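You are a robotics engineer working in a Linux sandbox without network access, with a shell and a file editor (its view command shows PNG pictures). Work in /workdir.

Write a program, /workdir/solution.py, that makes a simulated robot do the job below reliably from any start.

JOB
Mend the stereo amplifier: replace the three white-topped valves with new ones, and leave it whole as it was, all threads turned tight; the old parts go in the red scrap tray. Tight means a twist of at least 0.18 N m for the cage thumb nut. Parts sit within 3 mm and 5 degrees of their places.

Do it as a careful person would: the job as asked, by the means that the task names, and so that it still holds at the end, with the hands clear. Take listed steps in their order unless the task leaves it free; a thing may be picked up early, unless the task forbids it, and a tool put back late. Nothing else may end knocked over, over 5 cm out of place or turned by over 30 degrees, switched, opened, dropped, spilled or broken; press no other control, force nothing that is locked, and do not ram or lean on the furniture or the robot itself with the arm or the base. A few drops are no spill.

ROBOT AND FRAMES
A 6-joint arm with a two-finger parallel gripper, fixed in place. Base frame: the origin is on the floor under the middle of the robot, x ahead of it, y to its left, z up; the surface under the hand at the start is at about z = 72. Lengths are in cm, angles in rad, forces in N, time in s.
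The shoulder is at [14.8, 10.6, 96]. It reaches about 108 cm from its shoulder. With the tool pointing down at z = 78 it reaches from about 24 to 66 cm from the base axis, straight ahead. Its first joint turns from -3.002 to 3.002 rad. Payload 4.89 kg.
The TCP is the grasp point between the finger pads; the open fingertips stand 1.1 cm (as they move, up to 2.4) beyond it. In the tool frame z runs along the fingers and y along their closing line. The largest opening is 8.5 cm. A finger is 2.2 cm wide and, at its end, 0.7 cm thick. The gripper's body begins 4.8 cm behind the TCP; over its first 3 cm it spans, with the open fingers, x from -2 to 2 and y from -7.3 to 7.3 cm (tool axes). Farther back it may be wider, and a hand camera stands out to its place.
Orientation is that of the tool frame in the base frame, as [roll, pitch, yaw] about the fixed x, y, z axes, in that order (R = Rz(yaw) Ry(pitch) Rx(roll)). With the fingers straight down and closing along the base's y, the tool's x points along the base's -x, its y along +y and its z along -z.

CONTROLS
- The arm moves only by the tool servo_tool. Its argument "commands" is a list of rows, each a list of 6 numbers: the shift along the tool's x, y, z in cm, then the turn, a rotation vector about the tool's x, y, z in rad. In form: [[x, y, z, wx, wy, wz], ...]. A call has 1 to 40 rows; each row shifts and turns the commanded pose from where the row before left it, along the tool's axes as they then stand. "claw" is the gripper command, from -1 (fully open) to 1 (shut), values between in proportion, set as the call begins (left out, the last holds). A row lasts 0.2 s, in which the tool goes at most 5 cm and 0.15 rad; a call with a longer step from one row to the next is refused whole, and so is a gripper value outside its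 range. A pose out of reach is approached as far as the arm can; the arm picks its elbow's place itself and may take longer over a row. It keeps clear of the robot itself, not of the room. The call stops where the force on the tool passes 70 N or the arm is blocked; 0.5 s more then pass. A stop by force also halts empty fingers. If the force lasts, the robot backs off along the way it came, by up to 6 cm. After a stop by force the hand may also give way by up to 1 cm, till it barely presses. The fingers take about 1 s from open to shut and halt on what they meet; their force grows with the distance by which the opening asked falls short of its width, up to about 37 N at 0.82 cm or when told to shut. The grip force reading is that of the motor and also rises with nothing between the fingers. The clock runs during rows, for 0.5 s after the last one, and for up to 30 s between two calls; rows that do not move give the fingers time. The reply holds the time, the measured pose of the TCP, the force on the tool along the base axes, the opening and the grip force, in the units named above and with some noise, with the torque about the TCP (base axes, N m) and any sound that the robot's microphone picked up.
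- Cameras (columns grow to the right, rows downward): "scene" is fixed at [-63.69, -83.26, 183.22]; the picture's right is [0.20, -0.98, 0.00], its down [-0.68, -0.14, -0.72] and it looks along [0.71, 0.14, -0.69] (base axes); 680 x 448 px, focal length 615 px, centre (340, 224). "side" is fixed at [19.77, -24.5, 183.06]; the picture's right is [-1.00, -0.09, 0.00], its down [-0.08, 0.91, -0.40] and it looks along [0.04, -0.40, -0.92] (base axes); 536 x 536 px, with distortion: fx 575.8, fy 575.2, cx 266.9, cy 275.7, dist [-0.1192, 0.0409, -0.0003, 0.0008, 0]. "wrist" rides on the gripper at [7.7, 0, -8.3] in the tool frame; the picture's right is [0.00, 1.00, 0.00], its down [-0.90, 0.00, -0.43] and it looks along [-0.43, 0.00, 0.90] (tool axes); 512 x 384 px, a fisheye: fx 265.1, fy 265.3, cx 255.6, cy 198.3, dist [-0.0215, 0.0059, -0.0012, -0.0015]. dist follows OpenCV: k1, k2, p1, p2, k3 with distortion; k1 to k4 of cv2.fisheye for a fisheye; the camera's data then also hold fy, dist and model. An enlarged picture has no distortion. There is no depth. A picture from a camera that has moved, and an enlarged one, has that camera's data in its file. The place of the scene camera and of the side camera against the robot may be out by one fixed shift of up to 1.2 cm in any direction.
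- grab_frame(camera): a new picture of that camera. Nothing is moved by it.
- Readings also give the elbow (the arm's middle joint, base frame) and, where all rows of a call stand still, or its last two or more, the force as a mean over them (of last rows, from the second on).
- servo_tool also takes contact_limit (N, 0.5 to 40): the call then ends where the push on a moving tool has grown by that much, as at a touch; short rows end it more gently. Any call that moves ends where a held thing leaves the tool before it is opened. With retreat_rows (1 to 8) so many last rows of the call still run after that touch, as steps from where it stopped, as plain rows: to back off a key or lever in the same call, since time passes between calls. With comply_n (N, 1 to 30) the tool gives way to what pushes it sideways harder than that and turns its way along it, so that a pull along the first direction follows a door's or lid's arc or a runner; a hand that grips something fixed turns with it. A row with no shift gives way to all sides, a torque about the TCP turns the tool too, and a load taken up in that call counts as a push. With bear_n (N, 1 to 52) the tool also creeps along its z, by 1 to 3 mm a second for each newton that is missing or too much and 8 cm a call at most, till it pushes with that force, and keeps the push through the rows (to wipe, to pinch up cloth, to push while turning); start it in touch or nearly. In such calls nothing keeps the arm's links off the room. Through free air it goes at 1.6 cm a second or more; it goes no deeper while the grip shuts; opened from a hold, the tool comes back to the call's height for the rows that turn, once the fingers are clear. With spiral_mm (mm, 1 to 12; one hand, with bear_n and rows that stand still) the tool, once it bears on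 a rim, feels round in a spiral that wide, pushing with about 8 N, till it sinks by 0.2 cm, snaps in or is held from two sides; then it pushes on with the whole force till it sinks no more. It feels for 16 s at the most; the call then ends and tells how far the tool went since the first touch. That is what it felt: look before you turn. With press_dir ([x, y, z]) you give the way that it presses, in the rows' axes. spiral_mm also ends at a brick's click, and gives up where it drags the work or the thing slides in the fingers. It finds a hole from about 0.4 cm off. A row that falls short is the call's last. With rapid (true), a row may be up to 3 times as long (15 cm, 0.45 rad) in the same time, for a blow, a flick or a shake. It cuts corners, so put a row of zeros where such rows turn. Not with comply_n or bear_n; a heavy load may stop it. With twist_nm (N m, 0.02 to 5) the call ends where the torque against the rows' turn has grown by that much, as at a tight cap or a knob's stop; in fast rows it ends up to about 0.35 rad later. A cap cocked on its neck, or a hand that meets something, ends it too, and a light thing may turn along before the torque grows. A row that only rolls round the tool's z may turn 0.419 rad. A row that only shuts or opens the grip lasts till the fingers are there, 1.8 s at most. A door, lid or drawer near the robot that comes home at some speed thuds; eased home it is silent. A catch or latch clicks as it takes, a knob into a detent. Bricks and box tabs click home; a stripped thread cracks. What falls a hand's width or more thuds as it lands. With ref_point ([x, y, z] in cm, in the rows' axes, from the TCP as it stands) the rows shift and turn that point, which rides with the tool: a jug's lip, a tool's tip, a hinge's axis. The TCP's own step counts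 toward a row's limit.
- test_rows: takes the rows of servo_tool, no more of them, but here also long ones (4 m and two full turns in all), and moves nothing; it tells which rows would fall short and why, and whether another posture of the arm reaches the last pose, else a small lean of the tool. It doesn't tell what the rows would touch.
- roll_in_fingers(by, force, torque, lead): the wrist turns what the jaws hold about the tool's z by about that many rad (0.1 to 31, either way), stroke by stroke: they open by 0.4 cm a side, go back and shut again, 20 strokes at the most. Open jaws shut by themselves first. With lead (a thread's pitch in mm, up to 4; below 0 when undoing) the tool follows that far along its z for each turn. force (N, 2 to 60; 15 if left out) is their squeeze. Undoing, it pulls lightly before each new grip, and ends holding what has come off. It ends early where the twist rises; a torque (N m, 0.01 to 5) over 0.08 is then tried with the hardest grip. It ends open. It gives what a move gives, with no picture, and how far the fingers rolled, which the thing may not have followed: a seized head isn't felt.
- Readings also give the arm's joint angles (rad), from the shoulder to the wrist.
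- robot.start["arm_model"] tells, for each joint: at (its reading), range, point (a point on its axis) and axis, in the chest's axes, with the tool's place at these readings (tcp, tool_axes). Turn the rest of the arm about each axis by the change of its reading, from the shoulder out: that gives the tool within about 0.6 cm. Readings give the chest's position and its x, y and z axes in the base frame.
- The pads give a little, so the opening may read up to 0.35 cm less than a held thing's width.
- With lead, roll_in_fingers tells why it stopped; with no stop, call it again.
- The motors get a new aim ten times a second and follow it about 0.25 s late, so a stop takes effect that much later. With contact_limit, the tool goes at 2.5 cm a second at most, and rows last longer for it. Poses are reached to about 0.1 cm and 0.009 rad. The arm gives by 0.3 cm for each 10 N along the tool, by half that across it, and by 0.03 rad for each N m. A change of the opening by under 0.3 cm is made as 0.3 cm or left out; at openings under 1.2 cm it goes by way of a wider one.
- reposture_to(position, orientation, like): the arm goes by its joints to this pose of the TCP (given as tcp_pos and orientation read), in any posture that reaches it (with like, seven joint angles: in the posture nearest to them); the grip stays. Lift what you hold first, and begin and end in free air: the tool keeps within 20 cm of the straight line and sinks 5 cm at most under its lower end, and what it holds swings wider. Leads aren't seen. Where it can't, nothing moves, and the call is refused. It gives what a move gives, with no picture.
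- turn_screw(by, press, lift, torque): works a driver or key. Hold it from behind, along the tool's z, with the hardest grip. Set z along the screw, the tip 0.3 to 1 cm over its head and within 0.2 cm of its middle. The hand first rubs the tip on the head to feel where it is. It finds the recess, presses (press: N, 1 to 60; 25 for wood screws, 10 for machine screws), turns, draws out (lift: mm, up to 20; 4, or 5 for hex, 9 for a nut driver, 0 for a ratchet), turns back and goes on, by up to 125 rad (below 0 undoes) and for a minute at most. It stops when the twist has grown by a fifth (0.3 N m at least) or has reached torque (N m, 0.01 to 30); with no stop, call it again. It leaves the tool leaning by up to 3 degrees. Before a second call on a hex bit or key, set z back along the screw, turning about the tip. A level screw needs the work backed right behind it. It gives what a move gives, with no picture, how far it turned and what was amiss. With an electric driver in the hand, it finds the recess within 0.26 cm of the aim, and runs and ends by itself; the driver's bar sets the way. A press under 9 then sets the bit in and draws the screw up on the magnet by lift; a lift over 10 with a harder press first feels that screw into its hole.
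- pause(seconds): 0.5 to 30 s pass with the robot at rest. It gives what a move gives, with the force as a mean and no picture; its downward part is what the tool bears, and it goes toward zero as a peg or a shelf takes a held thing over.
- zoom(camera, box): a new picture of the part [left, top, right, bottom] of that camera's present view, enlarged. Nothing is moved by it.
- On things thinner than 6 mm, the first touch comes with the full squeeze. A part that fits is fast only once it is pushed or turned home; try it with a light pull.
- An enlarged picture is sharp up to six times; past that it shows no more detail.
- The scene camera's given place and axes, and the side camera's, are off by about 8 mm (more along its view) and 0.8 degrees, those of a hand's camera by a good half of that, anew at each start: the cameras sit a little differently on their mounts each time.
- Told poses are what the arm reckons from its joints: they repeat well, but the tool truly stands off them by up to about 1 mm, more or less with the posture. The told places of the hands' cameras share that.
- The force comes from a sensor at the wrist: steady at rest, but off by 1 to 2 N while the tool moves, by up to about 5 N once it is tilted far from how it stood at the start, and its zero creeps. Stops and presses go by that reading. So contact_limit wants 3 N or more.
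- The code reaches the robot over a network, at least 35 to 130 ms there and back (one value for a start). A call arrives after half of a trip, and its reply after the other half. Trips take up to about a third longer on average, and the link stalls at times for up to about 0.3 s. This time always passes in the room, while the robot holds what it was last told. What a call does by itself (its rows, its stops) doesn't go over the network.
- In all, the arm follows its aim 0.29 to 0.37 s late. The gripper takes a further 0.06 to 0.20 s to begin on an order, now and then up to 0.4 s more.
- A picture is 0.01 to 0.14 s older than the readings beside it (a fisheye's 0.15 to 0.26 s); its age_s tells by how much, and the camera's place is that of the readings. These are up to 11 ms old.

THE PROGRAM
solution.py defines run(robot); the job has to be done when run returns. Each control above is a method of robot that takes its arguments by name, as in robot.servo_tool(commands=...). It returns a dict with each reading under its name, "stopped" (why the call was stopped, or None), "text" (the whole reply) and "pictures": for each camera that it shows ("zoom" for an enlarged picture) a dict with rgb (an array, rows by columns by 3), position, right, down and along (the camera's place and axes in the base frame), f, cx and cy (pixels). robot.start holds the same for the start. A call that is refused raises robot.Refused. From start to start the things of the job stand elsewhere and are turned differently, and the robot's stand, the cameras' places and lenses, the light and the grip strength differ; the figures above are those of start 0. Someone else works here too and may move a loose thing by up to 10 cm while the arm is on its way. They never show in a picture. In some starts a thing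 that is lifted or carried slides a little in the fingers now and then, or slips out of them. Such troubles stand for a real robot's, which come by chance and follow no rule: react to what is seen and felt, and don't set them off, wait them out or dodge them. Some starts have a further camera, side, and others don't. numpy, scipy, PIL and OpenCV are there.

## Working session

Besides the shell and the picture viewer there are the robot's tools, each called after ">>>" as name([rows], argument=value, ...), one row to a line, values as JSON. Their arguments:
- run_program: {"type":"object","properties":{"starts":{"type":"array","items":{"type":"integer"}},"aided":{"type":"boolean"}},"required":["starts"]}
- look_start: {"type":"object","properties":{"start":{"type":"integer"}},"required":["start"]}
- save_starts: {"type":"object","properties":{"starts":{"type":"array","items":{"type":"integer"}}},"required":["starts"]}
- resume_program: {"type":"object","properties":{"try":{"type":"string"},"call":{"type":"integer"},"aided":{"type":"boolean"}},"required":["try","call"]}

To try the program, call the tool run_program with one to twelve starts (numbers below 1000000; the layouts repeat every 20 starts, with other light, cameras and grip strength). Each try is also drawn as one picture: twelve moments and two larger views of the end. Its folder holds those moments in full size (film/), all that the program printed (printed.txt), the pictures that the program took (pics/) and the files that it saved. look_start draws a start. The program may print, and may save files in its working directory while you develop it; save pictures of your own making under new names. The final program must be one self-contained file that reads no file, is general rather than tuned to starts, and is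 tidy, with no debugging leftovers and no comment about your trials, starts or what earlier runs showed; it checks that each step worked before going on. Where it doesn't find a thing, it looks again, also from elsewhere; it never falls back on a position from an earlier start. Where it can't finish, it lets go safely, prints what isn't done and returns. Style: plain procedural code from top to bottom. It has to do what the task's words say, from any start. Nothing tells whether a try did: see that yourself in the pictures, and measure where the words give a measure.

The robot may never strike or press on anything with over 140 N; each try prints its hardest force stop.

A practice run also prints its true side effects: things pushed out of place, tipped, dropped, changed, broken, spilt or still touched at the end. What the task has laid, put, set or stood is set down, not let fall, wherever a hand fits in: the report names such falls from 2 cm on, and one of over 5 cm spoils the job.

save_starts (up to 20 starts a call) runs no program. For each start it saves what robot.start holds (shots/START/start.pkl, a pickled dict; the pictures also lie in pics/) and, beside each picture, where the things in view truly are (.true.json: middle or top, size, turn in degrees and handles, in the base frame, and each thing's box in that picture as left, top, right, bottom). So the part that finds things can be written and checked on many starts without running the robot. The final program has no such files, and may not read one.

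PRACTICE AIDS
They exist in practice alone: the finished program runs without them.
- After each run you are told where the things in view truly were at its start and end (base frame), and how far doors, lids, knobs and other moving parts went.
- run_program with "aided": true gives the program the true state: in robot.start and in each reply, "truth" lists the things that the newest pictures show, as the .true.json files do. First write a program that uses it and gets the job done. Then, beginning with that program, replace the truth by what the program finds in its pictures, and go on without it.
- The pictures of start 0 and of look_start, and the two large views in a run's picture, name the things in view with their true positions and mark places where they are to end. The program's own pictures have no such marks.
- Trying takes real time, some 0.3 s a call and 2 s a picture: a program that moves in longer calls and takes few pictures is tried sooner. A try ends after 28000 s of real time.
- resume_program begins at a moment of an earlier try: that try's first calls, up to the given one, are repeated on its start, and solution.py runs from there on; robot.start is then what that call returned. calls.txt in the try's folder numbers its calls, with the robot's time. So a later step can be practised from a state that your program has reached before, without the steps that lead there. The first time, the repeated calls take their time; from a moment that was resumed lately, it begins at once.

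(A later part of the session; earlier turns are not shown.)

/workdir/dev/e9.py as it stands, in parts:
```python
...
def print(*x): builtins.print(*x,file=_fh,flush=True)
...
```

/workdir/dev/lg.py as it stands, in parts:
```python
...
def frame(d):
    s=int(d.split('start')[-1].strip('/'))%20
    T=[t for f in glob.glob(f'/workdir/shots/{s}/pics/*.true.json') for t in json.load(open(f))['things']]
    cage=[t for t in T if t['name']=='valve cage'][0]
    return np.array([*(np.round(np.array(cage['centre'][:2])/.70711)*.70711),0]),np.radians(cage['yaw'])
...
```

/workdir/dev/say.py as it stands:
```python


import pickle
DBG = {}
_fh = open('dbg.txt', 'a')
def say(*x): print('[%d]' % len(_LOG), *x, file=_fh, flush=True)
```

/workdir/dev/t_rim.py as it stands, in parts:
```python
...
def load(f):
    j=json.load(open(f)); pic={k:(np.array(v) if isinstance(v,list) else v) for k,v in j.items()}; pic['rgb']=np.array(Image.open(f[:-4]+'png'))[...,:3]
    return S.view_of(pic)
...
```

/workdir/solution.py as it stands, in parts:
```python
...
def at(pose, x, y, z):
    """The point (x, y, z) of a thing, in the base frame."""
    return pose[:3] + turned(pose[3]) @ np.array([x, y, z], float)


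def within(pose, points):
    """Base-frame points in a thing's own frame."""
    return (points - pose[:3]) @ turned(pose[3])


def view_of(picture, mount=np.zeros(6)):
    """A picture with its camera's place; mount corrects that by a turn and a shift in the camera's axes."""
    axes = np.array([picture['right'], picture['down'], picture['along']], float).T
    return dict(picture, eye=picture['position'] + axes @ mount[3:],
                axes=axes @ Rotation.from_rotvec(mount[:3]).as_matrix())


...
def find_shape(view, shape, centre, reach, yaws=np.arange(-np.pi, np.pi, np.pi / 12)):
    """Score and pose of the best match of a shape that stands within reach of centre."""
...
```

```bash
cd /workdir && sed -n 900,1318p solution.py
```

```text
    raise Mishap('a nut cannot be put the right way up')


# ---------------------------------------------------------------- nuts on their studs

def grip_nut_on_stud(arm, amp, seat, height):
    """Looks for a nut that stands so high over its seat, and grips it. False if the stud is bare."""
    set_jaws(arm, NUT_WIDTH + 1.5)
    travel(arm, seat + 5 * UP, across(amp), amp[2] + CARRY_NUT)
    if rings_seen(arm, WHEEL_RINGS, seat + height * UP, 0.8) is None:
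        return False
    roll(arm, WRIST_END - wrist(arm))
    lower(arm, seat[2] + NUT_GRIP + height)
    bring_over(arm, np.zeros(3), seat)
    grip(arm, NUT_WIDTH)
    return True


def threaded(arm):
    """Pulls lightly at the held nut; if the thread holds, comes back."""
    place = arm['aim']
    holds = go(arm, place + 0.7 * UP, step=0.1, contact_limit=6)
    if holds:
        go(arm, place)
    return holds


def unscrew(arm, z):
    """Undoes the nut in the fingers stroke by stroke, and ends with it loose in them."""
    for stroke in range(1, 12):
        roll(arm, -STROKE, -RISE * STROKE)
        if stroke >= 6 and not threaded(arm) and not rise(arm, z + 4, step=0.4, contact_limit=8):
            return
        set_jaws(arm, NUT_WIDTH + 1)
        roll(arm, STROKE, arm['aim'][2] - z)
        grip(arm, NUT_WIDTH)
    raise Mishap('a nut does not come off')


def nut_refuge(bench, index):
    amp = bench['amp']
    return at(bench['nut_parks'][index], 0, 0, NUT_HEIGHT + NUT_GRIP), across(amp), amp[2] + CARRY_NUT


def remove_nut(arm, bench, index):
    amp = bench['amp']
    seat = at(amp, STUD_X[index], 0, NUT_SEAT)
    if grip_nut_on_stud(arm, amp, seat, 0):
        unscrew(arm, seat[2] + NUT_GRIP)
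    else:
        take_nut(arm, bench, index)
    set_down(arm, *nut_refuge(bench, index))
    bench['nuts'][index] = bench['nut_parks'][index][:3]


def start_thread(arm, seat, in_hand, axes):
    """Sets the held nut on its stud and gives it a first turn, till a light pull shows that the thread has it."""
    start = seat[2] + NUT_GRIP + RISE * THREAD
    for width in (4, 6, 8, 6):
        travel(arm, at_height(seat, start + 2.5), axes)
        bring_over(arm, in_hand, seat)
        feel_down(arm, start - 0.7)
        feel_in(arm, 10, width)
        roll(arm, 0.8, 0.1)
        if threaded(arm):
            return
    raise Mishap('a nut does not take to its thread')


def tighten(arm):
    """Turns on in small steps, well into the rise of the twist; gives the twist that the nut has borne."""
    rest, twists = np.clip(arm['reading']['torque'][2], -0.03, 0.03), []
    for step in range(28):
        servo(arm, [[0, 0, 0, 0, 0, 0.05], STILL, STILL])
        twists.append(arm['reading']['torque'][2] - rest)
        firm = np.flatnonzero(np.array(twists) > TIGHT)
        loose = step >= 7 and max(twists) < 0.08
        if loose or sum(twists[-3:]) > 3 * 2 * TIGHT or (len(firm) >= 3 and step >= firm[0] + 8):
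            break
    return np.mean(sorted(twists)[-3:])


def screw_down(arm, seat):
    """Runs a started nut down stroke by stroke till it is seated, and tightens it."""
    left, seated = THREAD - 0.8, False
    for _ in range(16):
        set_jaws(arm, NUT_WIDTH + 1)
        roll(arm, -WRIST_END - wrist(arm))
        go(arm, seat + (NUT_GRIP + RISE * max(left, 0)) * UP, levelled(arm['aim_axes']))
        grip(arm, NUT_WIDTH)
        begin = wrist(arm)
        twist = tighten(arm) if seated else 0
        if twist > 1.25 * TIGHT:
            print(f'A thumb nut is tightened to {twist:.2f} N m.')
            return
        seated = roll(arm, WRIST_END - wrist(arm), RISE * np.clip(left, 0, STROKE), twist_nm=0.15)
        left -= wrist(arm) - begin
        seated = seated or left < -1
    raise Mishap('a nut does not get tight')


def fit_nut(arm, bench, index):
    amp = bench['amp']
    seat, in_hand = at(amp, STUD_X[index], 0, NUT_SEAT), (NUT_GRIP + NUT_HEIGHT) * UP
    if not grip_nut_on_stud(arm, amp, seat, RISE * THREAD):
        take_nut(arm, bench, index)
        arm['refuge'] = nut_refuge(bench, index)
        top = rings_seen(arm, NUT_RINGS, arm['place'] - NUT_GRIP * UP, 0.6)
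        if top is None or np.linalg.norm((top - arm['place'])[:2]) > 0.25:
            raise Mishap('a nut sits askew in the fingers')
        in_hand = (top - NUT_HEIGHT * UP - arm['place']) @ arm['axes'] * [1, 0, 1]
        travel(arm, at_height(seat, amp[2] + CARRY_NUT), across(amp))
        check_hold(arm)
        start_thread(arm, seat, in_hand, across(amp))
    elif not threaded(arm):
        start_thread(arm, seat, in_hand, across(amp))
    screw_down(arm, seat)
    bench['nuts'][index] = seat - NUT_HEIGHT * UP
    set_jaws(arm, NUT_WIDTH + 1.5)
    rise(arm, amp[2] + CARRY_NUT)


# ---------------------------------------------------------------- the cage

def holes_of(cage):
    return [at(cage, x, 0, CAGE_PLATE) for x in STUD_X]


def cage_guesses(arm, bench):
    """Likely poses of the cage: where it was left, where its shape shows on the board, and on the amplifier."""
    amp, park = bench['amp'], bench['cage_park']
    yield bench['cage']
    for x, y, reach in ((0, 7, 13), (8, 12, 25), (-8, 2, 25)):
        if reachable(arm, [(at(park, x, y, SURVEY), across(amp))]):
            travel(arm, at(park, x, y, SURVEY), across(amp))
            score, cage = find_shape(look(arm), CAGE, park[:3], reach, park[3] + np.arange(-6, 6) * np.pi / 12)
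            if score > 0.45:
                yield cage
    yield amp + [0, 0, DECK, 0]


def find_cage(arm, bench):
    """The pose of the cage, measured by its two holes."""
    for cage in cage_guesses(arm, bench):
        holes = []
        for hole in holes_of(cage):
            travel(arm, camera_over(arm, hole, bench['amp'][2] + CARRY_NUT + 1, across(cage)), across(cage))
            holes.append(rings_seen(arm, HOLE_RINGS, hole, 1.6))
        if all(hole is not None for hole in holes):
            span = holes[1] - holes[0]
            if abs(np.linalg.norm(span) - np.ptp(STUD_X)) < 0.4:
                return np.r_[np.mean(holes, 0)[:2], cage[2], np.arctan2(span[1], span[0])]
    raise Mishap('the cage was not found')


def take_cage(arm, bench):
    """Finds the cage and lifts it by its handle; gives the middle of its top plate in the tool frame."""
    amp, park, z = bench['amp'], bench['cage_park'], bench['amp'][2] + CARRY_CAGE
    cage = bench['cage'] = find_cage(arm, bench)
    handle = at(cage, 0, 0, CAGE_TOP + CAGE_GRIP)
    set_jaws(arm, HANDLE_WIDTH + 3)
    travel(arm, at_height(handle, z), along(cage))
    lower(arm, handle[2] + 4)
    if cage[2] < amp[2] + 1 and rings_seen(arm, HOLE_RINGS, holes_of(cage)[0], 0.5) is None:
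        raise Mishap('the cage has moved')
    lower(arm, handle[2])
    grip(arm, HANDLE_WIDTH)
    plate = (at(cage, 0, 0, CAGE_PLATE) - arm['place']) @ arm['axes'] * [1, 0, 1]
    if rise(arm, z, step=0.5, contact_limit=10):
        go(arm, at_height(arm['aim'], handle[2]), step=0.5)
        raise Mishap('the cage is caught')
    check_hold(arm)
    bench['cage'], arm['refuge'] = park, (at(park, 0, 0, CAGE_TOP + CAGE_GRIP), along(amp), z)
    return plate


def remove_cage(arm, bench):
    take_cage(arm, bench)
    set_down(arm, *arm['refuge'])


def held_by_studs(arm):
    """Whether the cage in the fingers, raised a little, is kept from moving sideways."""
    place = arm['aim'] + 0.3 * UP
    go(arm, place)
    held = go(arm, place + arm['axes'][:, 1], step=0.1, contact_limit=4)
    go(arm, place, step=0.3)
    feel_down(arm, place[2] - 1)
    return held


def fit_cage(arm, bench):
    amp, plate = bench['amp'], take_cage(arm, bench)
    top = at(amp, 0, 0, DECK + CAGE_TOP)
    home = top + CAGE_GRIP * UP
    go(arm, at_height(home, arm['aim'][2]), along(amp), step=2)
    check_hold(arm)
    lower(arm, home[2] + 3.8)
    bring_over(arm, plate, home)
    feel_down(arm, home[2] - 0.7)
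    if arm['place'][2] > home[2] + 1 and not held_by_studs(arm):
        feel_in(arm, 10, 8)
        feel_down(arm, home[2] - 0.7)
        if not held_by_studs(arm):
            raise Mishap('the cage does not go over the studs')
    bench['cage'] = amp + [0, 0, DECK, 0]
    set_jaws(arm, HANDLE_WIDTH + 2.5)
    rise(arm, top[2] + SHUT_TIPS + 3.3)
    set_jaws(arm, 0)
    if felt_height(arm, top, along(amp)) > top[2] + 0.3:
        raise Mishap('the cage does not sit on the deck')
    rise(arm, amp[2] + CARRY_NUT + 2)


# ---------------------------------------------------------------- the old valves

def valve_top(amp, x):
    return at(amp, x, 0, VALVE_IN_SOCKET + VALVE_LENGTH)


def white_topped(arm, amp, x):
    """Whether the top of the valve in a socket is about as bright as the deck beside it."""
    top = valve_top(amp, x)
    travel(arm, camera_over(arm, top, amp[2] + CARRY_NUT + 2, along(amp)), along(amp))
    view = look_closely(arm, top, 3.5)
    brightness = tones(view['rgb'])[..., 0].copy()
    cap, deck = (np.median(sample(view, brightness, level_grid(centre, 0.5, 0.1)))
                 for centre in (top - 0.3 * UP, at(amp, x, -3.2, DECK)))
    return cap - deck > -0.2


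def find_worn_valves(arm, bench):
    bench['worn'] = [x for x in SOCKET_X if white_topped(arm, bench['amp'], x)]
    if len(bench['worn']) != 3:
        raise Mishap('there are not three white-topped valves')


def lift_valve(arm, top, axes, z):
    """Draws an upright valve up to the height z; gives its foot in the tool frame."""
    set_jaws(arm, VALVE_WIDTH + 1.8)
    travel(arm, top + 4 * UP, axes, z)
    bring_over(arm, 4 * UP, top)
    lower(arm, top[2] + VALVE_GRIP)
    grip(arm, VALVE_WIDTH)
    foot = (top - VALVE_LENGTH * UP - arm['place']) @ arm['axes'] * [1, 0, 1]
    rise(arm, top[2] + 1.5, step=0.2)
    rise(arm, z)
    check_hold(arm)
    return foot


def way_into_tray(arm, tray, lane, z):
    """Poses that bring the held valve into a lane of the tray, lying as flat as the arm can make it."""
    yaw = tray[3] + np.pi / 2
    for lean in np.radians([57, 50, 42, 34, 26, 15]):
        axes = leaning(yaw, lean)
        place = at(tray, lane, 4, TRAY_FLOOR + 0.8 * np.sin(lean)) - (VALVE_LENGTH + VALVE_GRIP) * axes[:, 2]
        for share in (1, 0.4):
            way = [(at_height(arm['aim'], z), downward(yaw)), (at_height(place, z), leaning(yaw, lean * share)),
                   (place + 5 * UP, axes), (place, axes)]
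            if reachable(arm, way + [(place - 3 * axes[:, 2] + 2 * UP, axes)]):
                return way
    raise Mishap('the scrap tray is out of reach')


def tray_in_place(arm, tray):
    """Whether the view down into the tray shows red within its rim and none round it."""
    view = look(arm)
    red = (tones(view['rgb'])[..., 1] > 1).astype(np.float32)
    inside, outside = (sample(view, red, np.array([
        [at(tray, x, 5.9 + margin, TRAY_RIM) for x in range(-7, 8)] +
        [at(tray, side * (8.4 + margin), y / 2, TRAY_RIM) for side in (-1, 1) for y in range(-4, 8)]])).mean()
        for margin in (-1.4, 1.6))
    return inside - 3 * outside > 0.4


def lay_in_tray(arm, bench, lane):
    amp, z = bench['amp'], bench['amp'][2] + CARRY_VALVE
    for looks_left in (2, 1, 0):
        start, above, hover, lying = way_into_tray(arm, bench['tray'], lane, z)
        travel(arm, *start)
        go(arm, *above)
        go(arm, *hover, step=2)
        if not looks_left or tray_in_place(arm, bench['tray']):
            break
        go(arm, *above)
        go(arm, at(amp, within(amp, bench['tray'][:3])[0] / 2, 0, CARRY_VALVE), start[1])
        bench['tray'] = beside_amplifier([look(arm)], amp, TRAY, 'the scrap tray')
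    check_hold(arm)
    arm['refuge'] = None
    feel_down(arm, lying[0][2] - 1)
    servo(arm, [STILL] * 3, claw=1 - 2 * (VALVE_WIDTH + 1.2) / 8.5)
    arm['held'] = None
    go(arm, arm['aim'] - 3 * arm['axes'][:, 2] + 2 * UP)
    go(arm, *above)
    go(arm, *start)


def valves_in_tray(arm, bench):
    """How many white tops a view from above shows in the tray."""
    amp, tray = bench['amp'], bench['tray']
    axes = downward(tray[3] + np.pi / 2)
    for share in (0.8, 0.6, 0.4):
        above = at(amp, within(amp, tray[:3])[0] * share, 0, CARRY_VALVE)
        if reachable(arm, [(above, axes)]):
            travel(arm, above, axes)
            break
    view = look_closely(arm, tray[:3], 11)
    colours = sample(view, view['rgb'], level_grid(at(tray, 0, 0, 2.5), 8, 0.2, turned(tray[3]))[13:-13])
    white = colours.min(-1) > np.median(colours[..., 0])
    return round(white.sum() * 0.2 ** 2 / WHITE_TOP)


def scrap_valve(arm, bench, index):
    amp, x, z = bench['amp'], bench['worn'][index], bench['amp'][2] + CARRY_VALVE
    if white_topped(arm, amp, x):
        lift_valve(arm, valve_top(amp, x), along(amp), z)
        arm['refuge'] = (valve_top(amp, x) + VALVE_GRIP * UP, along(amp), z)
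        lay_in_tray(arm, bench, TRAY_LANES[index])
    if valves_in_tray(arm, bench) <= index:
        raise Mishap('an old valve is missing from the tray')


# ---------------------------------------------------------------- the new valves

def find_new_valve(arm, bench, x):
    """The top of a new valve for this socket: one that stands loose in it, or else one in the holder."""
    amp, holder = bench['amp'], bench['holder']
    travel(arm, camera_over(arm, valve_top(amp, x), amp[2] + CARRY_NUT + 2, along(amp)), along(amp))
    if rings_seen(arm, SOCKET_RINGS, at(amp, x, 0, SOCKET_TOP), 0.5, 0.7) is None:
        top = rings_seen(arm, VALVE_RINGS, valve_top(amp, x) + 0.5 * UP, 1)
        if top is None:
            raise Mishap('a socket is not free')
        return top
    for spare in sorted(HOLDER_X[::-1], key=lambda spare: spare not in bench['spares']):
        top = at(holder, spare, 0, VALVE_IN_HOLDER + VALVE_LENGTH)
        travel(arm, camera_over(arm, top, amp[2] + CARRY_NUT - 2, along(holder)), along(holder), amp[2] + CARRY_NUT)
        top = rings_seen(arm, VALVE_RINGS, top, 1)
        if top is not None:
            bench['spares'] = [other for other in bench['spares'] if other != spare]
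            return top
    bench['holder'] = beside_amplifier(views_of_board(arm, amp), amp, HOLDER, 'the holder with the new valves')
    raise Mishap('a new valve was not found')


def push_home(arm, push):
    """Pushes the held valve down in small steps, up to this force. True if it snapped into its socket."""
    for _ in range(10):
        servo(arm, [[0, 0, 0.1, 0, 0, 0]] * 2 + [STILL] * 2)
        if heard(arm, 'snap') or arm['reading']['force'][2] > push:
            break
    return heard(arm, 'snap')


def fit_valve(arm, bench, x):
    amp, z = bench['amp'], bench['amp'][2] + CARRY_VALVE
    top, home = find_new_valve(arm, bench, x), valve_top(amp, x) + VALVE_GRIP * UP
    axes = turned(VALVE_FLATS) @ along(amp)
    foot = lift_valve(arm, top, axes, z)
    arm['refuge'] = (top + VALVE_GRIP * UP, axes, z)
    travel(arm, home + 6 * UP, axes, z)
    check_hold(arm)
    lower(arm, home[2] + 3.5)
    for push, spiral in ((24, 0), (28, 0), (24, 4), (28, 8)):
        bring_over(arm, foot, home)
        feel_down(arm, home[2])
        if spiral:
            feel_in(arm, 26, spiral)
        if heard(arm, 'snap') or push_home(arm, push):
            break
        go(arm, arm['place'] + 1.2 * UP, axes, step=0.3)
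    else:
        raise Mishap('a new valve does not go into its socket')
    set_jaws(arm, VALVE_WIDTH + 1.8)
    rise(arm, amp[2] + CARRY_NUT)


# ---------------------------------------------------------------- the job

def persist(arm, bench, step, *which):
    """Does a step; after a mishap it lets go, and starts the step afresh by looking."""
    for attempt in range(8):
        try:
            if attempt:
                let_go(arm, bench)
            return step(arm, bench, *which)
        except Mishap as mishap:
            print(f'Setback in {step.__name__}: {mishap}.')
            last = mishap
    raise last


def run(robot):
    arm, bench = arm_of(robot), {}
    to_do = ['opening the amplifier', 'scrapping the old valves', 'fitting the new valves', 'closing the amplifier']
    try:
        persist(arm, bench, survey_bench)
        for index in (0, 1):
            persist(arm, bench, remove_nut, index)
        persist(arm, bench, remove_cage)
        to_do.pop(0)
        persist(arm, bench, find_worn_valves)
        for index in range(3):
            persist(arm, bench, scrap_valve, index)
        to_do.pop(0)
        for x in bench['worn'][::-1]:
            persist(arm, bench, fit_valve, x)
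        to_do.pop(0)
        persist(arm, bench, fit_cage)
        for index in (0, 1):
            persist(arm, bench, fit_nut, index)
        rise(arm, bench['amp'][2] + CARRY_CAGE)
        print('The three valves are replaced and the amplifier is closed.')
    except (Mishap, robot.Refused) as mishap:
        print(f'Stopped because {mishap}. Not done: {", ".join(to_do)}.')
        try:
            let_go(arm, bench)
        except (Mishap, robot.Refused) as mishap:
            print(f'The hand could not be taken clear: {mishap}.')
```

```bash
cd /workdir && ls runs/032_start310/pics | grep png | tr '\n' ' '; sed -n 372,425p runs/032_start310/calls.txt | cut -c1-220; cat dev/mont.py
```

```text
000_scene.png 000_side.png 000_wrist.png 012_wrist.png 014_zoom.png 015_zoom.png 018_zoom.png 021_zoom.png 025_zoom.png 027_zoom.png 031_zoom.png 036_zoom.png 046_wrist.png 050_wrist.png 053_wrist.png 061_zoom.png 119_zoom.png 172_zoom.png 174_zoom.png 192_zoom.png 194_zoom.png 197_zoom.png 199_zoom.png 201_zoom.png 217_wrist.png 227_zoom.png 230_zoom.png 246_wrist.png 256_zoom.png 259_zoom.png 275_wrist.png 285_zoom.png 288_zoom.png 291_zoom.png 317_zoom.png 320_zoom.png 348_zoom.png 351_zoom.png 380_zoom.png 382_zoom.png 389_zoom.png 395_zoom.png 398_zoom.png 402_wrist.png 404_zoom.png 406_zoom.png 410_wrist.png 412_zoom.png 414_zoom.png 418_wrist.png 420_zoom.png 422_zoom.png 424_zoom.png 426_zoom.png 431_zoom.png 433_zoom.png 437_wrist.png 439_zoom.png 441_zoom.png 448_zoom.png 474_zoom.png 478_zoom.png 484_zoom.png 488_zoom.png 572_zoom.png 576_zoom.png 582_zoom.png 587_zoom.png 372 721.3 s zoom
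373 724.2 s servo_tool
374 724.3 s zoom
375 726.6 s servo_tool
376 726.7 s zoom
377 728.0 s servo_tool
378 729.9 s servo_tool
379 733.3 s servo_tool
380 733.3 s zoom
381 735.7 s servo_tool
382 735.7 s zoom
383 735.8 s test_rows
384 738.0 s servo_tool
385 739.7 s servo_tool
386 739.8 s grab_frame
387 742.3 s servo_tool
388 742.3 s zoom
389 744.7 s servo_tool
390 744.7 s zoom
391 746.3 s servo_tool
392 748.0 s servo_tool
393 749.5 s servo_tool
394 751.5 s servo_tool
395 760.2 s servo_tool
396 761.1 s servo_tool
397 761.2 s zoom
398 764.3 s servo_tool
399 765.9 s servo_tool
400 774.6 s servo_tool
401 775.7 s servo_tool
402 780.1 s servo_tool
403 786.6 s servo_tool
404 787.9 s servo_tool
405 793.3 s servo_tool
406 794.6 s servo_tool
407 796.4 s servo_tool
408 797.7 s servo_tool
409 799.7 s servo_tool
410 801.0 s servo_tool
411 802.5 s servo_tool
412 804.0 s servo_tool
413 805.4 s servo_tool
414 807.5 s servo_tool
415 811.8 s servo_tool
416 813.4 s servo_tool
417 814.9 s servo_tool
418 816.5 s servo_tool
419 818.2 s servo_tool
420 819.5 s servo_tool
421 819.6 s zoom
422 819.7 s test_rows
423 821.4 s servo_tool
424 822.9 s servo_tool
425 823.0 s zoom
import sys
from PIL import Image, ImageDraw
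out,cols,size=sys.argv[1],int(sys.argv[2]),int(sys.argv[3]); fs=sys.argv[4:]
ims=[Image.open(f).convert('RGB') for f in fs]
ims=[im.resize((size,int(size*im.height/im.width)),Image.LANCZOS) for im in ims]
h=max(im.height for im in ims); rows=(len(ims)+cols-1)//cols
W=Image.new('RGB',(cols*size,rows*h))
for i,im in enumerate(ims):
    ImageDraw.Draw(im).text((3,3),fs[i].split('/')[-1] if len(set(f.split('/')[-1] for f in fs))>1 else fs[i],fill=(255,255,0)); W.paste(im,((i%cols)*size,(i//cols)*h))
W.save(out)
```

```bash
cd /workdir && p=runs/032_start310/pics && python3 dev/mont.py /tmp/m310.png 5 340 $p/380_zoom.png $p/382_zoom.png $p/389_zoom.png $p/395_zoom.png $p/398_zoom.png $p/402_wrist.png $p/404_zoom.png $p/406_zoom.png $p/410_wrist.png $p/412_zoom.png $p/414_zoom.png $p/418_wrist.png $p/420_zoom.png $p/422_zoom.png $p/424_zoom.png $p/426_zoom.png $p/431_zoom.png $p/433_zoom.png $p/437_wrist.png $p/439_zoom.png $p/441_zoom.png $p/448_zoom.png
```

```text
(no output)
```

View /tmp/m310.png

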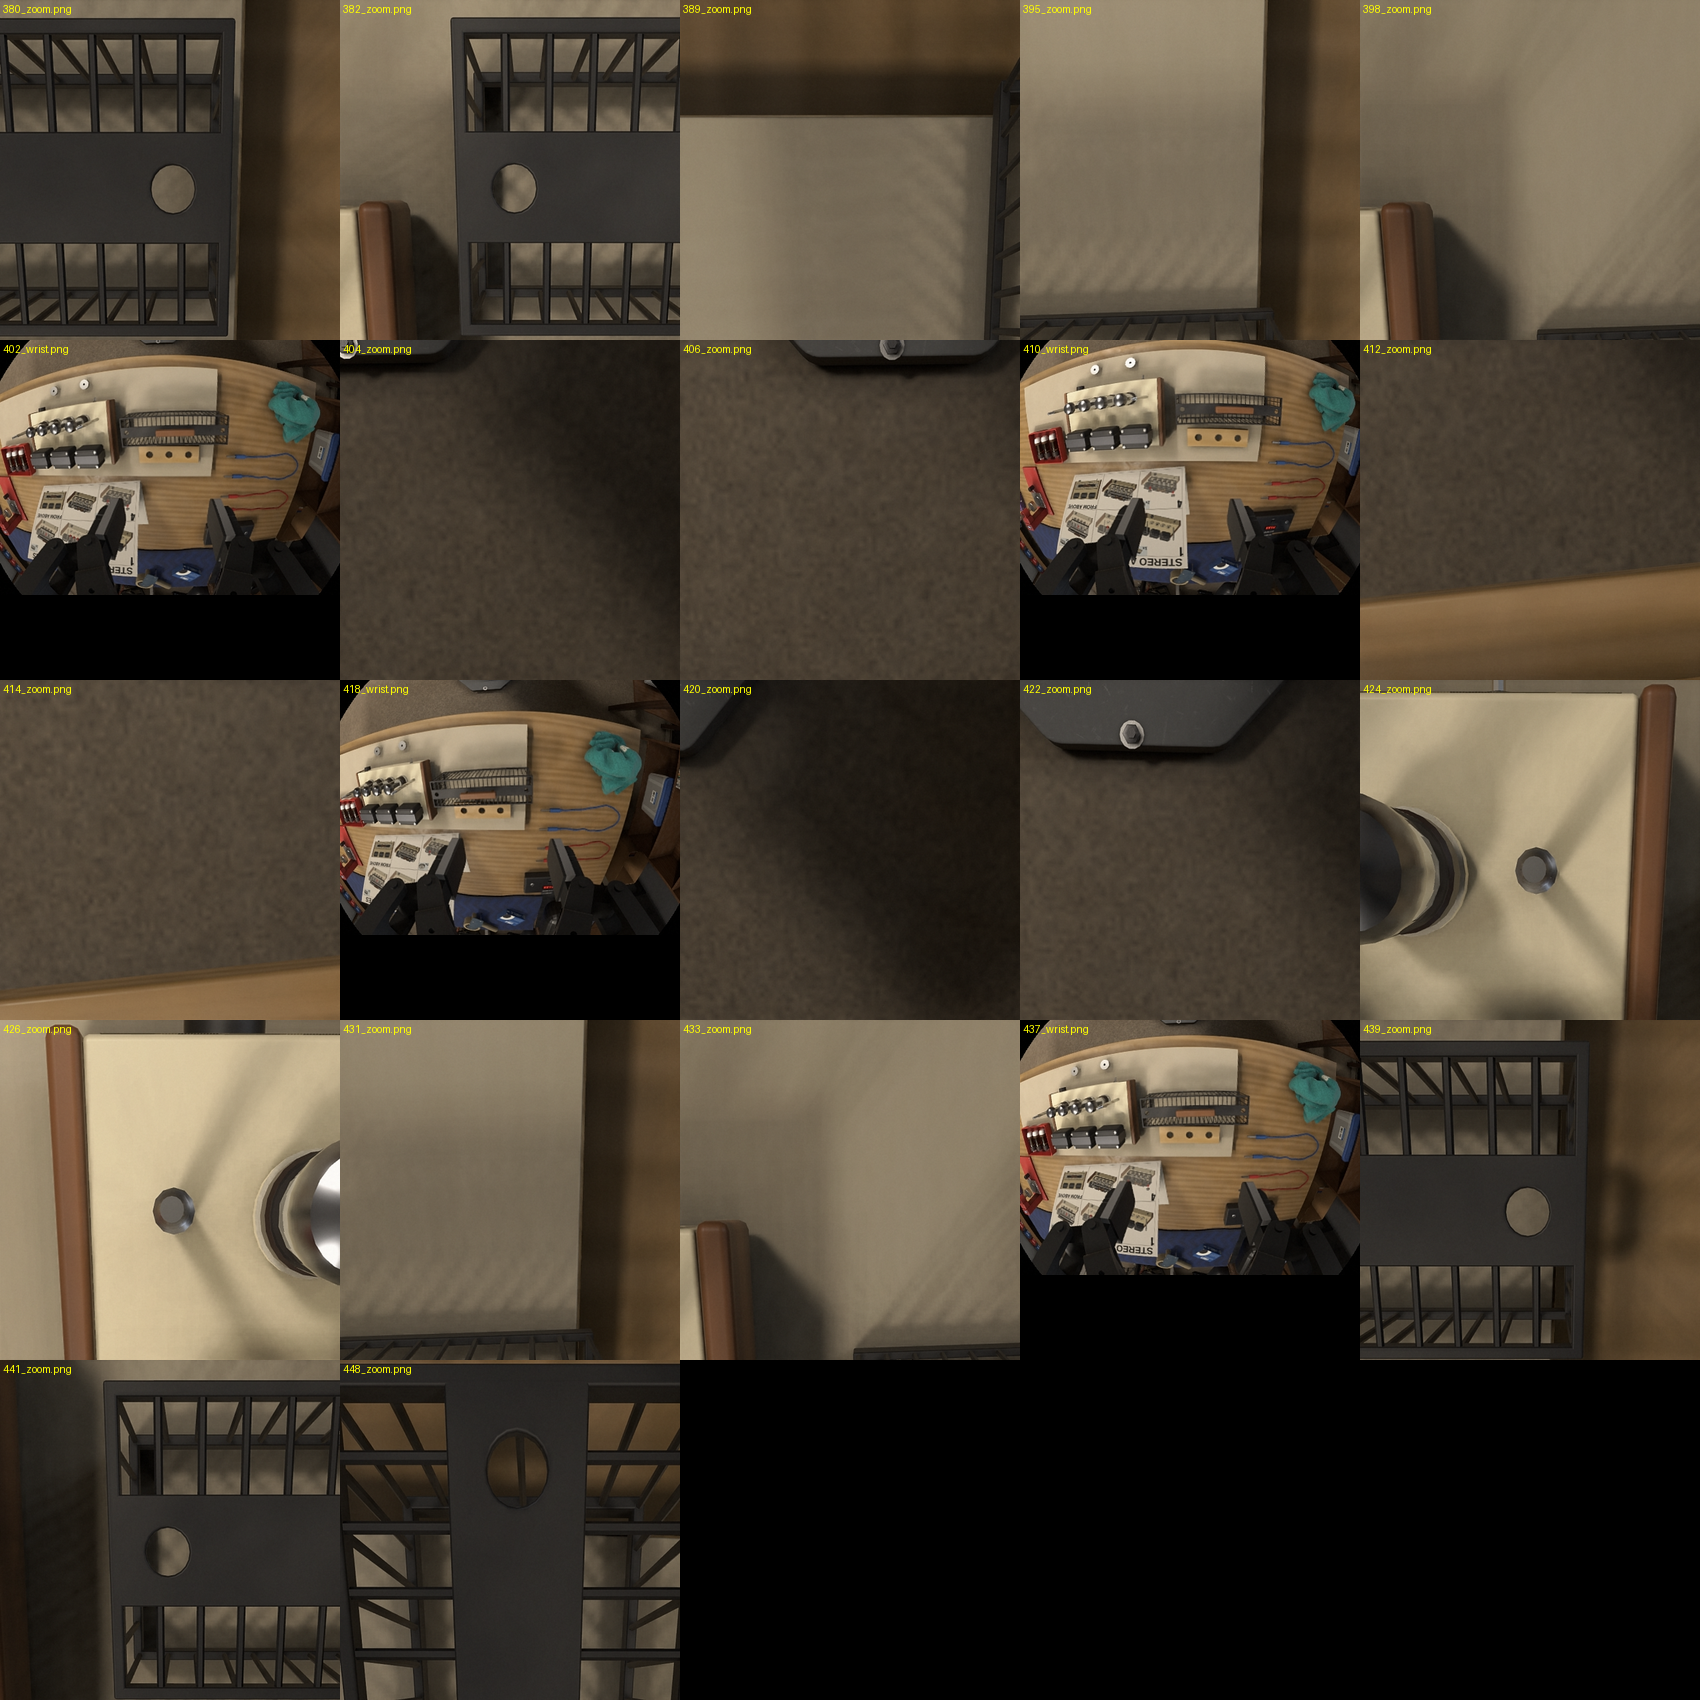

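```bash
cd /workdir; ls dev; cat dev/build.sh; cat runs/032_start310/pics/402_wrist.json; cat dev/lg.py | head -60
```

```text
build.sh
cand.py
drops.py
e1.py
e10.py
e11.py
e13.py
e14.py
e15.py
e16.py
e17.py
e18.py
e19.py
e2.py
e20.py
e3.py
e4.py
e5.py
e6.py
e7.py
e8.py
e9.py
kin.py
lg.py
mont.py
mounts.pkl
nutscores.py
off.py
parkcheck.py
proxy.py
res.py
say.py
slips.py
solution_run024.py
solution_run027.py
solution_run032.py
src_run027
src_v1
src_v2a
sum.py
t1.py
t2.py
t3.py
t4.py
t5.py
t6.py
t7.py
t8.py
t9.py
t_drop.py
t_rim.py
t_rim2.py
t_rim3.py
t_rim4.py
t_room.py
tight.py
tight2.py
track.py
tt.py
vis0.py
vyaw.py
vyaw2.py
xlib.py
#!/bin/bash
# build.sh dev [extra files] | final
cd /workdir
if [ "$1" = final ]; then cat src/[a-z]_*.py | grep -v '#D$' > solution.py
else shift; cat src/[a-z]_*.py dev/say.py "$@" dev/proxy.py > solution.py; fi
python3 -m py_compile solution.py && python3 -m pyflakes solution.py 2>/dev/null; wc -l solution.py
{"position": [46.21, -36.34, 123.09], "right": [0.7079, 0.7063, 0.0037], "down": [0.6375, -0.6413, 0.427], "along": [0.3039, -0.3, -0.9043], "f": 265.1, "cx": 255.6, "cy": 198.3, "fy": 265.3, "dist": [-0.0215, 0.0059, -0.0012, -0.0015], "model": "fisheye", "age_s": 0.168}import pickle, json, sys, numpy as np
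from scipy.spatial.transform import Rotation as Rot
np.set_printoptions(precision=2,suppress=True,linewidth=220)
KNOWN=('time','tcp_pos','orientation','force','torque','width','finger_force','joint angles','elbow','joints allow','chest','mean force')
def load(d):
    L=[]
    with open(d+'/log.pkl','rb') as f:
        while 1:
            try: L.append(pickle.load(f))
            except EOFError: break
    return L
import glob
def frame(d):
    s=int(d.split('start')[-1].strip('/'))%20
    T=[t for f in glob.glob(f'/workdir/shots/{s}/pics/*.true.json') for t in json.load(open(f))['things']]
    cage=[t for t in T if t['name']=='valve cage'][0]
    return np.array([*(np.round(np.array(cage['centre'][:2])/.70711)*.70711),0]),np.radians(cage['yaw'])
def locf(d):
    C,a=frame(d); B=Rot.from_euler('z',a).as_matrix(); return lambda p:(np.array(p)-C)@B
def extra(e,n=90): return ' | '.join(l[:n] for l in (e['text'] or '').split('\n') if l and not l.startswith(KNOWN))
def line(i,e,loc,n=90):
    if e['tcp_pos'] is None: return f"{i} {e['call']} {e['stack'][-2:]}"
    a={k:v for k,v in e['args'].items() if k!='commands'}
    c=e['args'].get('commands')
    return f"{i} t{e['time']} {loc(e['tcp_pos'])} F{e['force']} Tz{e['torque'][2]} w{e['width']} q{e['joint angles'][-1]:.2f} {c[0] if c else ''} {a if a else ''} {'<'.join(e['stack'][-3:])} {extra(e,n)}"
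if __name__=='__main__':
    d=sys.argv[1]; L=load(d); loc=locf(d)
    a,b=int(sys.argv[2]),int(sys.argv[3])
    for i in range(a,min(b,len(L))):
        print(line(i,L[i],loc))
        if len(sys.argv)>4:
            for t in L[i].get('truth',[]):
                if sys.argv[4] in t['name']: print('      ',t['name'],loc(t.get('centre',t.get('top'))),t.get('yaw'),t.get('tilt'))
```

```bash
cd /workdir && grep -l "cage has moved\|cage was not found" runs/*/printed.txt; ls runs | wc -l; ls runs/032_start310/film | head -20; cat dev/e20.py | head -120
```

```text
runs/016_start27/printed.txt
runs/020_start46/printed.txt
runs/021_start45/printed.txt
runs/026_start63/printed.txt
runs/027_start222/printed.txt
runs/032_start310/printed.txt
175
00_0s.png
01_37s.png
02_87s.png
03_127s.png
04_181s.png
05_254s.png
06_405s.png
07_559s.png
08_691s.png
09_816s.png
10_1006s.png
11_1133s.png


def true_nut(arm):
    out = []
    for cam in ('scene', 'wrist'):
        T = arm['robot'].grab_frame(camera=cam)['truth']; T = T if isinstance(T, list) else T['things']
        out += [t for t in T if 'nut' in t['name'] and t['centre'][2] < 80]
    return out[-1] if out else None


_find_nut, _skip = find_nut, []
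def find_nut(arm, bench, index):
    if _skip:
        _skip.clear(); return None, False
    return _find_nut(arm, bench, index)


def stand(arm, bench, rng):
    amp = bench['amp']; z = amp[2] + CARRY_NUT; room = bench['cage_park'][:3]
    take_nut(arm, bench, 0)
    set_down(arm, *pinch_pose(room, amp[3] - np.pi / 2, 0), z); bench['nuts'][0] = room
    point, _ = find_nut(arm, bench, 0)
    yaw = yaw_for_turning(arm, bench, 0, point)
    pinch_nut(arm, point, yaw, LEAN_BACK, z); quarter_turn(arm, point, yaw, 1.5); rise(arm, arm['aim'][2] + 2); rise(arm, z, axes=downward(yaw))
    point, facing = find_standing_nut(arm, bench)
    axial = rng.random() < 0.6
    yaw, lean = room_at_nut(arm, bench, 0, point, [(facing + q * np.pi / 2, 0) for q in ((1, -1) if axial else (0, 2))])
    lower(arm, reach_for_nut(arm, point, yaw, lean, z)[2]); grip(arm, NUT_HEIGHT if axial else NUT_WIDTH); rise(arm, z)
    for _ in range(80):
        x, y = (rng.uniform(-16, 16), rng.uniform(-9, -6.5)) if rng.random() < 0.7 else (rng.choice([-1, 1]) * rng.uniform(16.3, 19), rng.uniform(-7, 2))
        point, new = at(amp, x, y, 0), rng.uniform(0, 6.28)
        if gaps_to(obstacles(bench), (point + 1.4 * UP)[None])[0] < 1.7: continue
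        try:
            new, lean = room_at_nut(arm, bench, 0, point, [(new, l) for l in (PINCH_LEANS if axial else [0])]); break
        except Mishap: pass
    carry_nut(arm, point, new, lean, z)
    bench['nuts'][0] = bench['nut_parks'][0][:3]
    return round(x, 1), round(y, 1), round(np.degrees(wrapped(facing + new - yaw - amp[3]))), axial, round(np.degrees(lean))


def run(robot):
    arm, bench = arm_of(robot), {}
    rng = np.random.default_rng(int(abs(sum(robot.start['pictures']['wrist']['position'])) * 1000) + 7)
    persist(arm, bench, survey_bench)
    persist(arm, bench, remove_nut, 0)
    for k in range(2):
        try:
            case = persist(arm, bench, stand, rng)
            t = true_nut(arm); say('CASE', case, t)
            if t is None or t['centre'][2] > 76: _skip.append(1)
            persist(arm, bench, remove_nut, 0)
            t2 = true_nut(arm)
            print('case', case, t and t['tilt'], '->', t2 and (t2['tilt'], within(bench['amp'], np.array(t2['centre'])).round(1).tolist()))
        except Mishap as m:
            print('FAILED', m); let_go(arm, bench); break
```

```bash
cd /workdir && cat > dev/t_cage.py <<'EOF'
import sys, json, glob, os, importlib.util, numpy as np
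from PIL import Image
sys.path.insert(0,'dev'); import lg
spec=importlib.util.spec_from_file_location('S',sys.argv[1]); S=importlib.util.module_from_spec(spec); spec.loader.exec_module(S)
np.set_printoptions(precision=2,suppress=True,linewidth=200)
def pic(f):
    d=json.load(open(f.replace('.png','.json')))
    for k in ('position','right','down','along'): d[k]=np.array(d[k])
    d['rgb']=np.array(Image.open(f).convert('RGB')); return d
def amp_of(d):
    C,a=lg.frame(d); return np.r_[C[:2],74.8,a]
if __name__=='__main__':
    d='runs/032_start310'; amp=amp_of(d); park=np.r_[S.at(amp,-29,-5,0),amp[3]]
    for n,reach in ((402,13),(410,25),(418,25),(437,13)):
        v=S.view_of(pic(f'{d}/pics/{n}_wrist.png'))
        sc,p=S.find_shape(v,S.CAGE,park[:3],reach,park[3]+np.arange(-6,6)*np.pi/12)
        print(n,round(sc,2),S.within(amp,p[:3]),np.degrees(p[3]-amp[3]).round(), 'eye',S.within(amp,v['eye']))
EOF
python3 dev/t_cage.py solution.py; for r in 016_start27 020_start46 021_start45 026_start63 027_start222; do echo == $r; grep -i "cage" runs/$r/printed.txt | head -5; ls runs/$r/pics | grep wrist.png | tr '\n' ' '; echo; done; ls runs/009_start4/pics | grep png | tr '\n' ' '; ls runs/011*/pics | grep wrist.png | tr '\n' ' '
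```

```text
402 0.67 [-30.58   2.27   0.  ] 2.0 eye [-28.98  -5.63  48.29]
410 0.78 [-22.41 -20.05   0.  ] 1.0 eye [-20.96  -0.66  48.24]
418 0.78 [-35.34 -29.98   0.  ] -2.0 eye [-36.99 -10.63  48.24]
437 0.67 [-30.67   2.27   0.  ] 1.0 eye [-29.04  -5.66  48.3 ]
== 016_start27
mishap fit_cage () the cage has moved
000_wrist.png 005_wrist.png 039_wrist.png 043_wrist.png 046_wrist.png 203_wrist.png 206_wrist.png 212_wrist.png 215_wrist.png 226_wrist.png 245_wrist.png 248_wrist.png 253_wrist.png 257_wrist.png 267_wrist.png 286_wrist.png 289_wrist.png 294_wrist.png 298_wrist.png 308_wrist.png 399_wrist.png 417_wrist.png 
== 020_start46
mishap fit_cage () the cage has moved
000_wrist.png 010_wrist.png 044_wrist.png 048_wrist.png 051_wrist.png 216_wrist.png 223_wrist.png 245_wrist.png 251_wrist.png 274_wrist.png 281_wrist.png 422_wrist.png 
== 021_start45
mishap fit_cage () the cage has moved
000_wrist.png 006_wrist.png 040_wrist.png 044_wrist.png 047_wrist.png 209_wrist.png 239_wrist.png 268_wrist.png 415_wrist.png 
== 026_start63
Setback in fit_cage: the cage has moved.
000_wrist.png 006_wrist.png 040_wrist.png 044_wrist.png 047_wrist.png 209_wrist.png 239_wrist.png 267_wrist.png 394_wrist.png 
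== 027_start222
Setback in fit_cage: the cage has moved.
000_wrist.png 006_wrist.png 040_wrist.png 043_wrist.png 047_wrist.png 211_wrist.png 239_wrist.png 269_wrist.png 396_wrist.png 
000_scene.png 000_side.png 000_wrist.png 003_wrist.png 006_zoom.png 009_zoom.png 013_zoom.png 016_zoom.png 017_zoom.png 021_zoom.png 025_zoom.png 028_zoom.png 083_zoom.png 084_wrist.png 134_zoom.png 135_wrist.png 142_zoom.png 147_wrist.png 149_wrist.png 151_zoom.png 152_wrist.png 159_wrist.png 162_zoom.png 164_zoom.png 166_zoom.png 169_zoom.png 176_wrist.png 180_wrist.png 181_wrist.png 185_wrist.png 198_wrist.png 202_wrist.png 203_wrist.png 207_wrist.png 220_wrist.png 224_wrist.png 225_wrist.png 229_wrist.png 237_wrist.png 240_zoom.png 241_wrist.png 246_zoom.png 250_zoom.png 251_wrist.png 255_wrist.png 256_zoom.png 266_wrist.png 272_zoom.png 273_wrist.png 278_zoom.png 282_zoom.png 283_wrist.png 287_wrist.png 288_zoom.png 297_wrist.png 303_zoom.png 304_wrist.png 309_zoom.png 313_zoom.png 314_wrist.png 317_wrist.png 318_zoom.png 328_wrist.png 332_wrist.png 334_zoom.png 336_zoom.png 337_wrist.png 344_wrist.png 346_wrist.png 351_wrist.png 353_zoom.png 354_wrist.png 361_zoom.png 365_wrist.png 366_zoom.png 417_wrist.png 419_zoom.png 420_wrist.png 426_zoom.png 431_wrist.png 432_zoom.png 488_wrist.png 340_wrist.png 359_wrist.png 
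```

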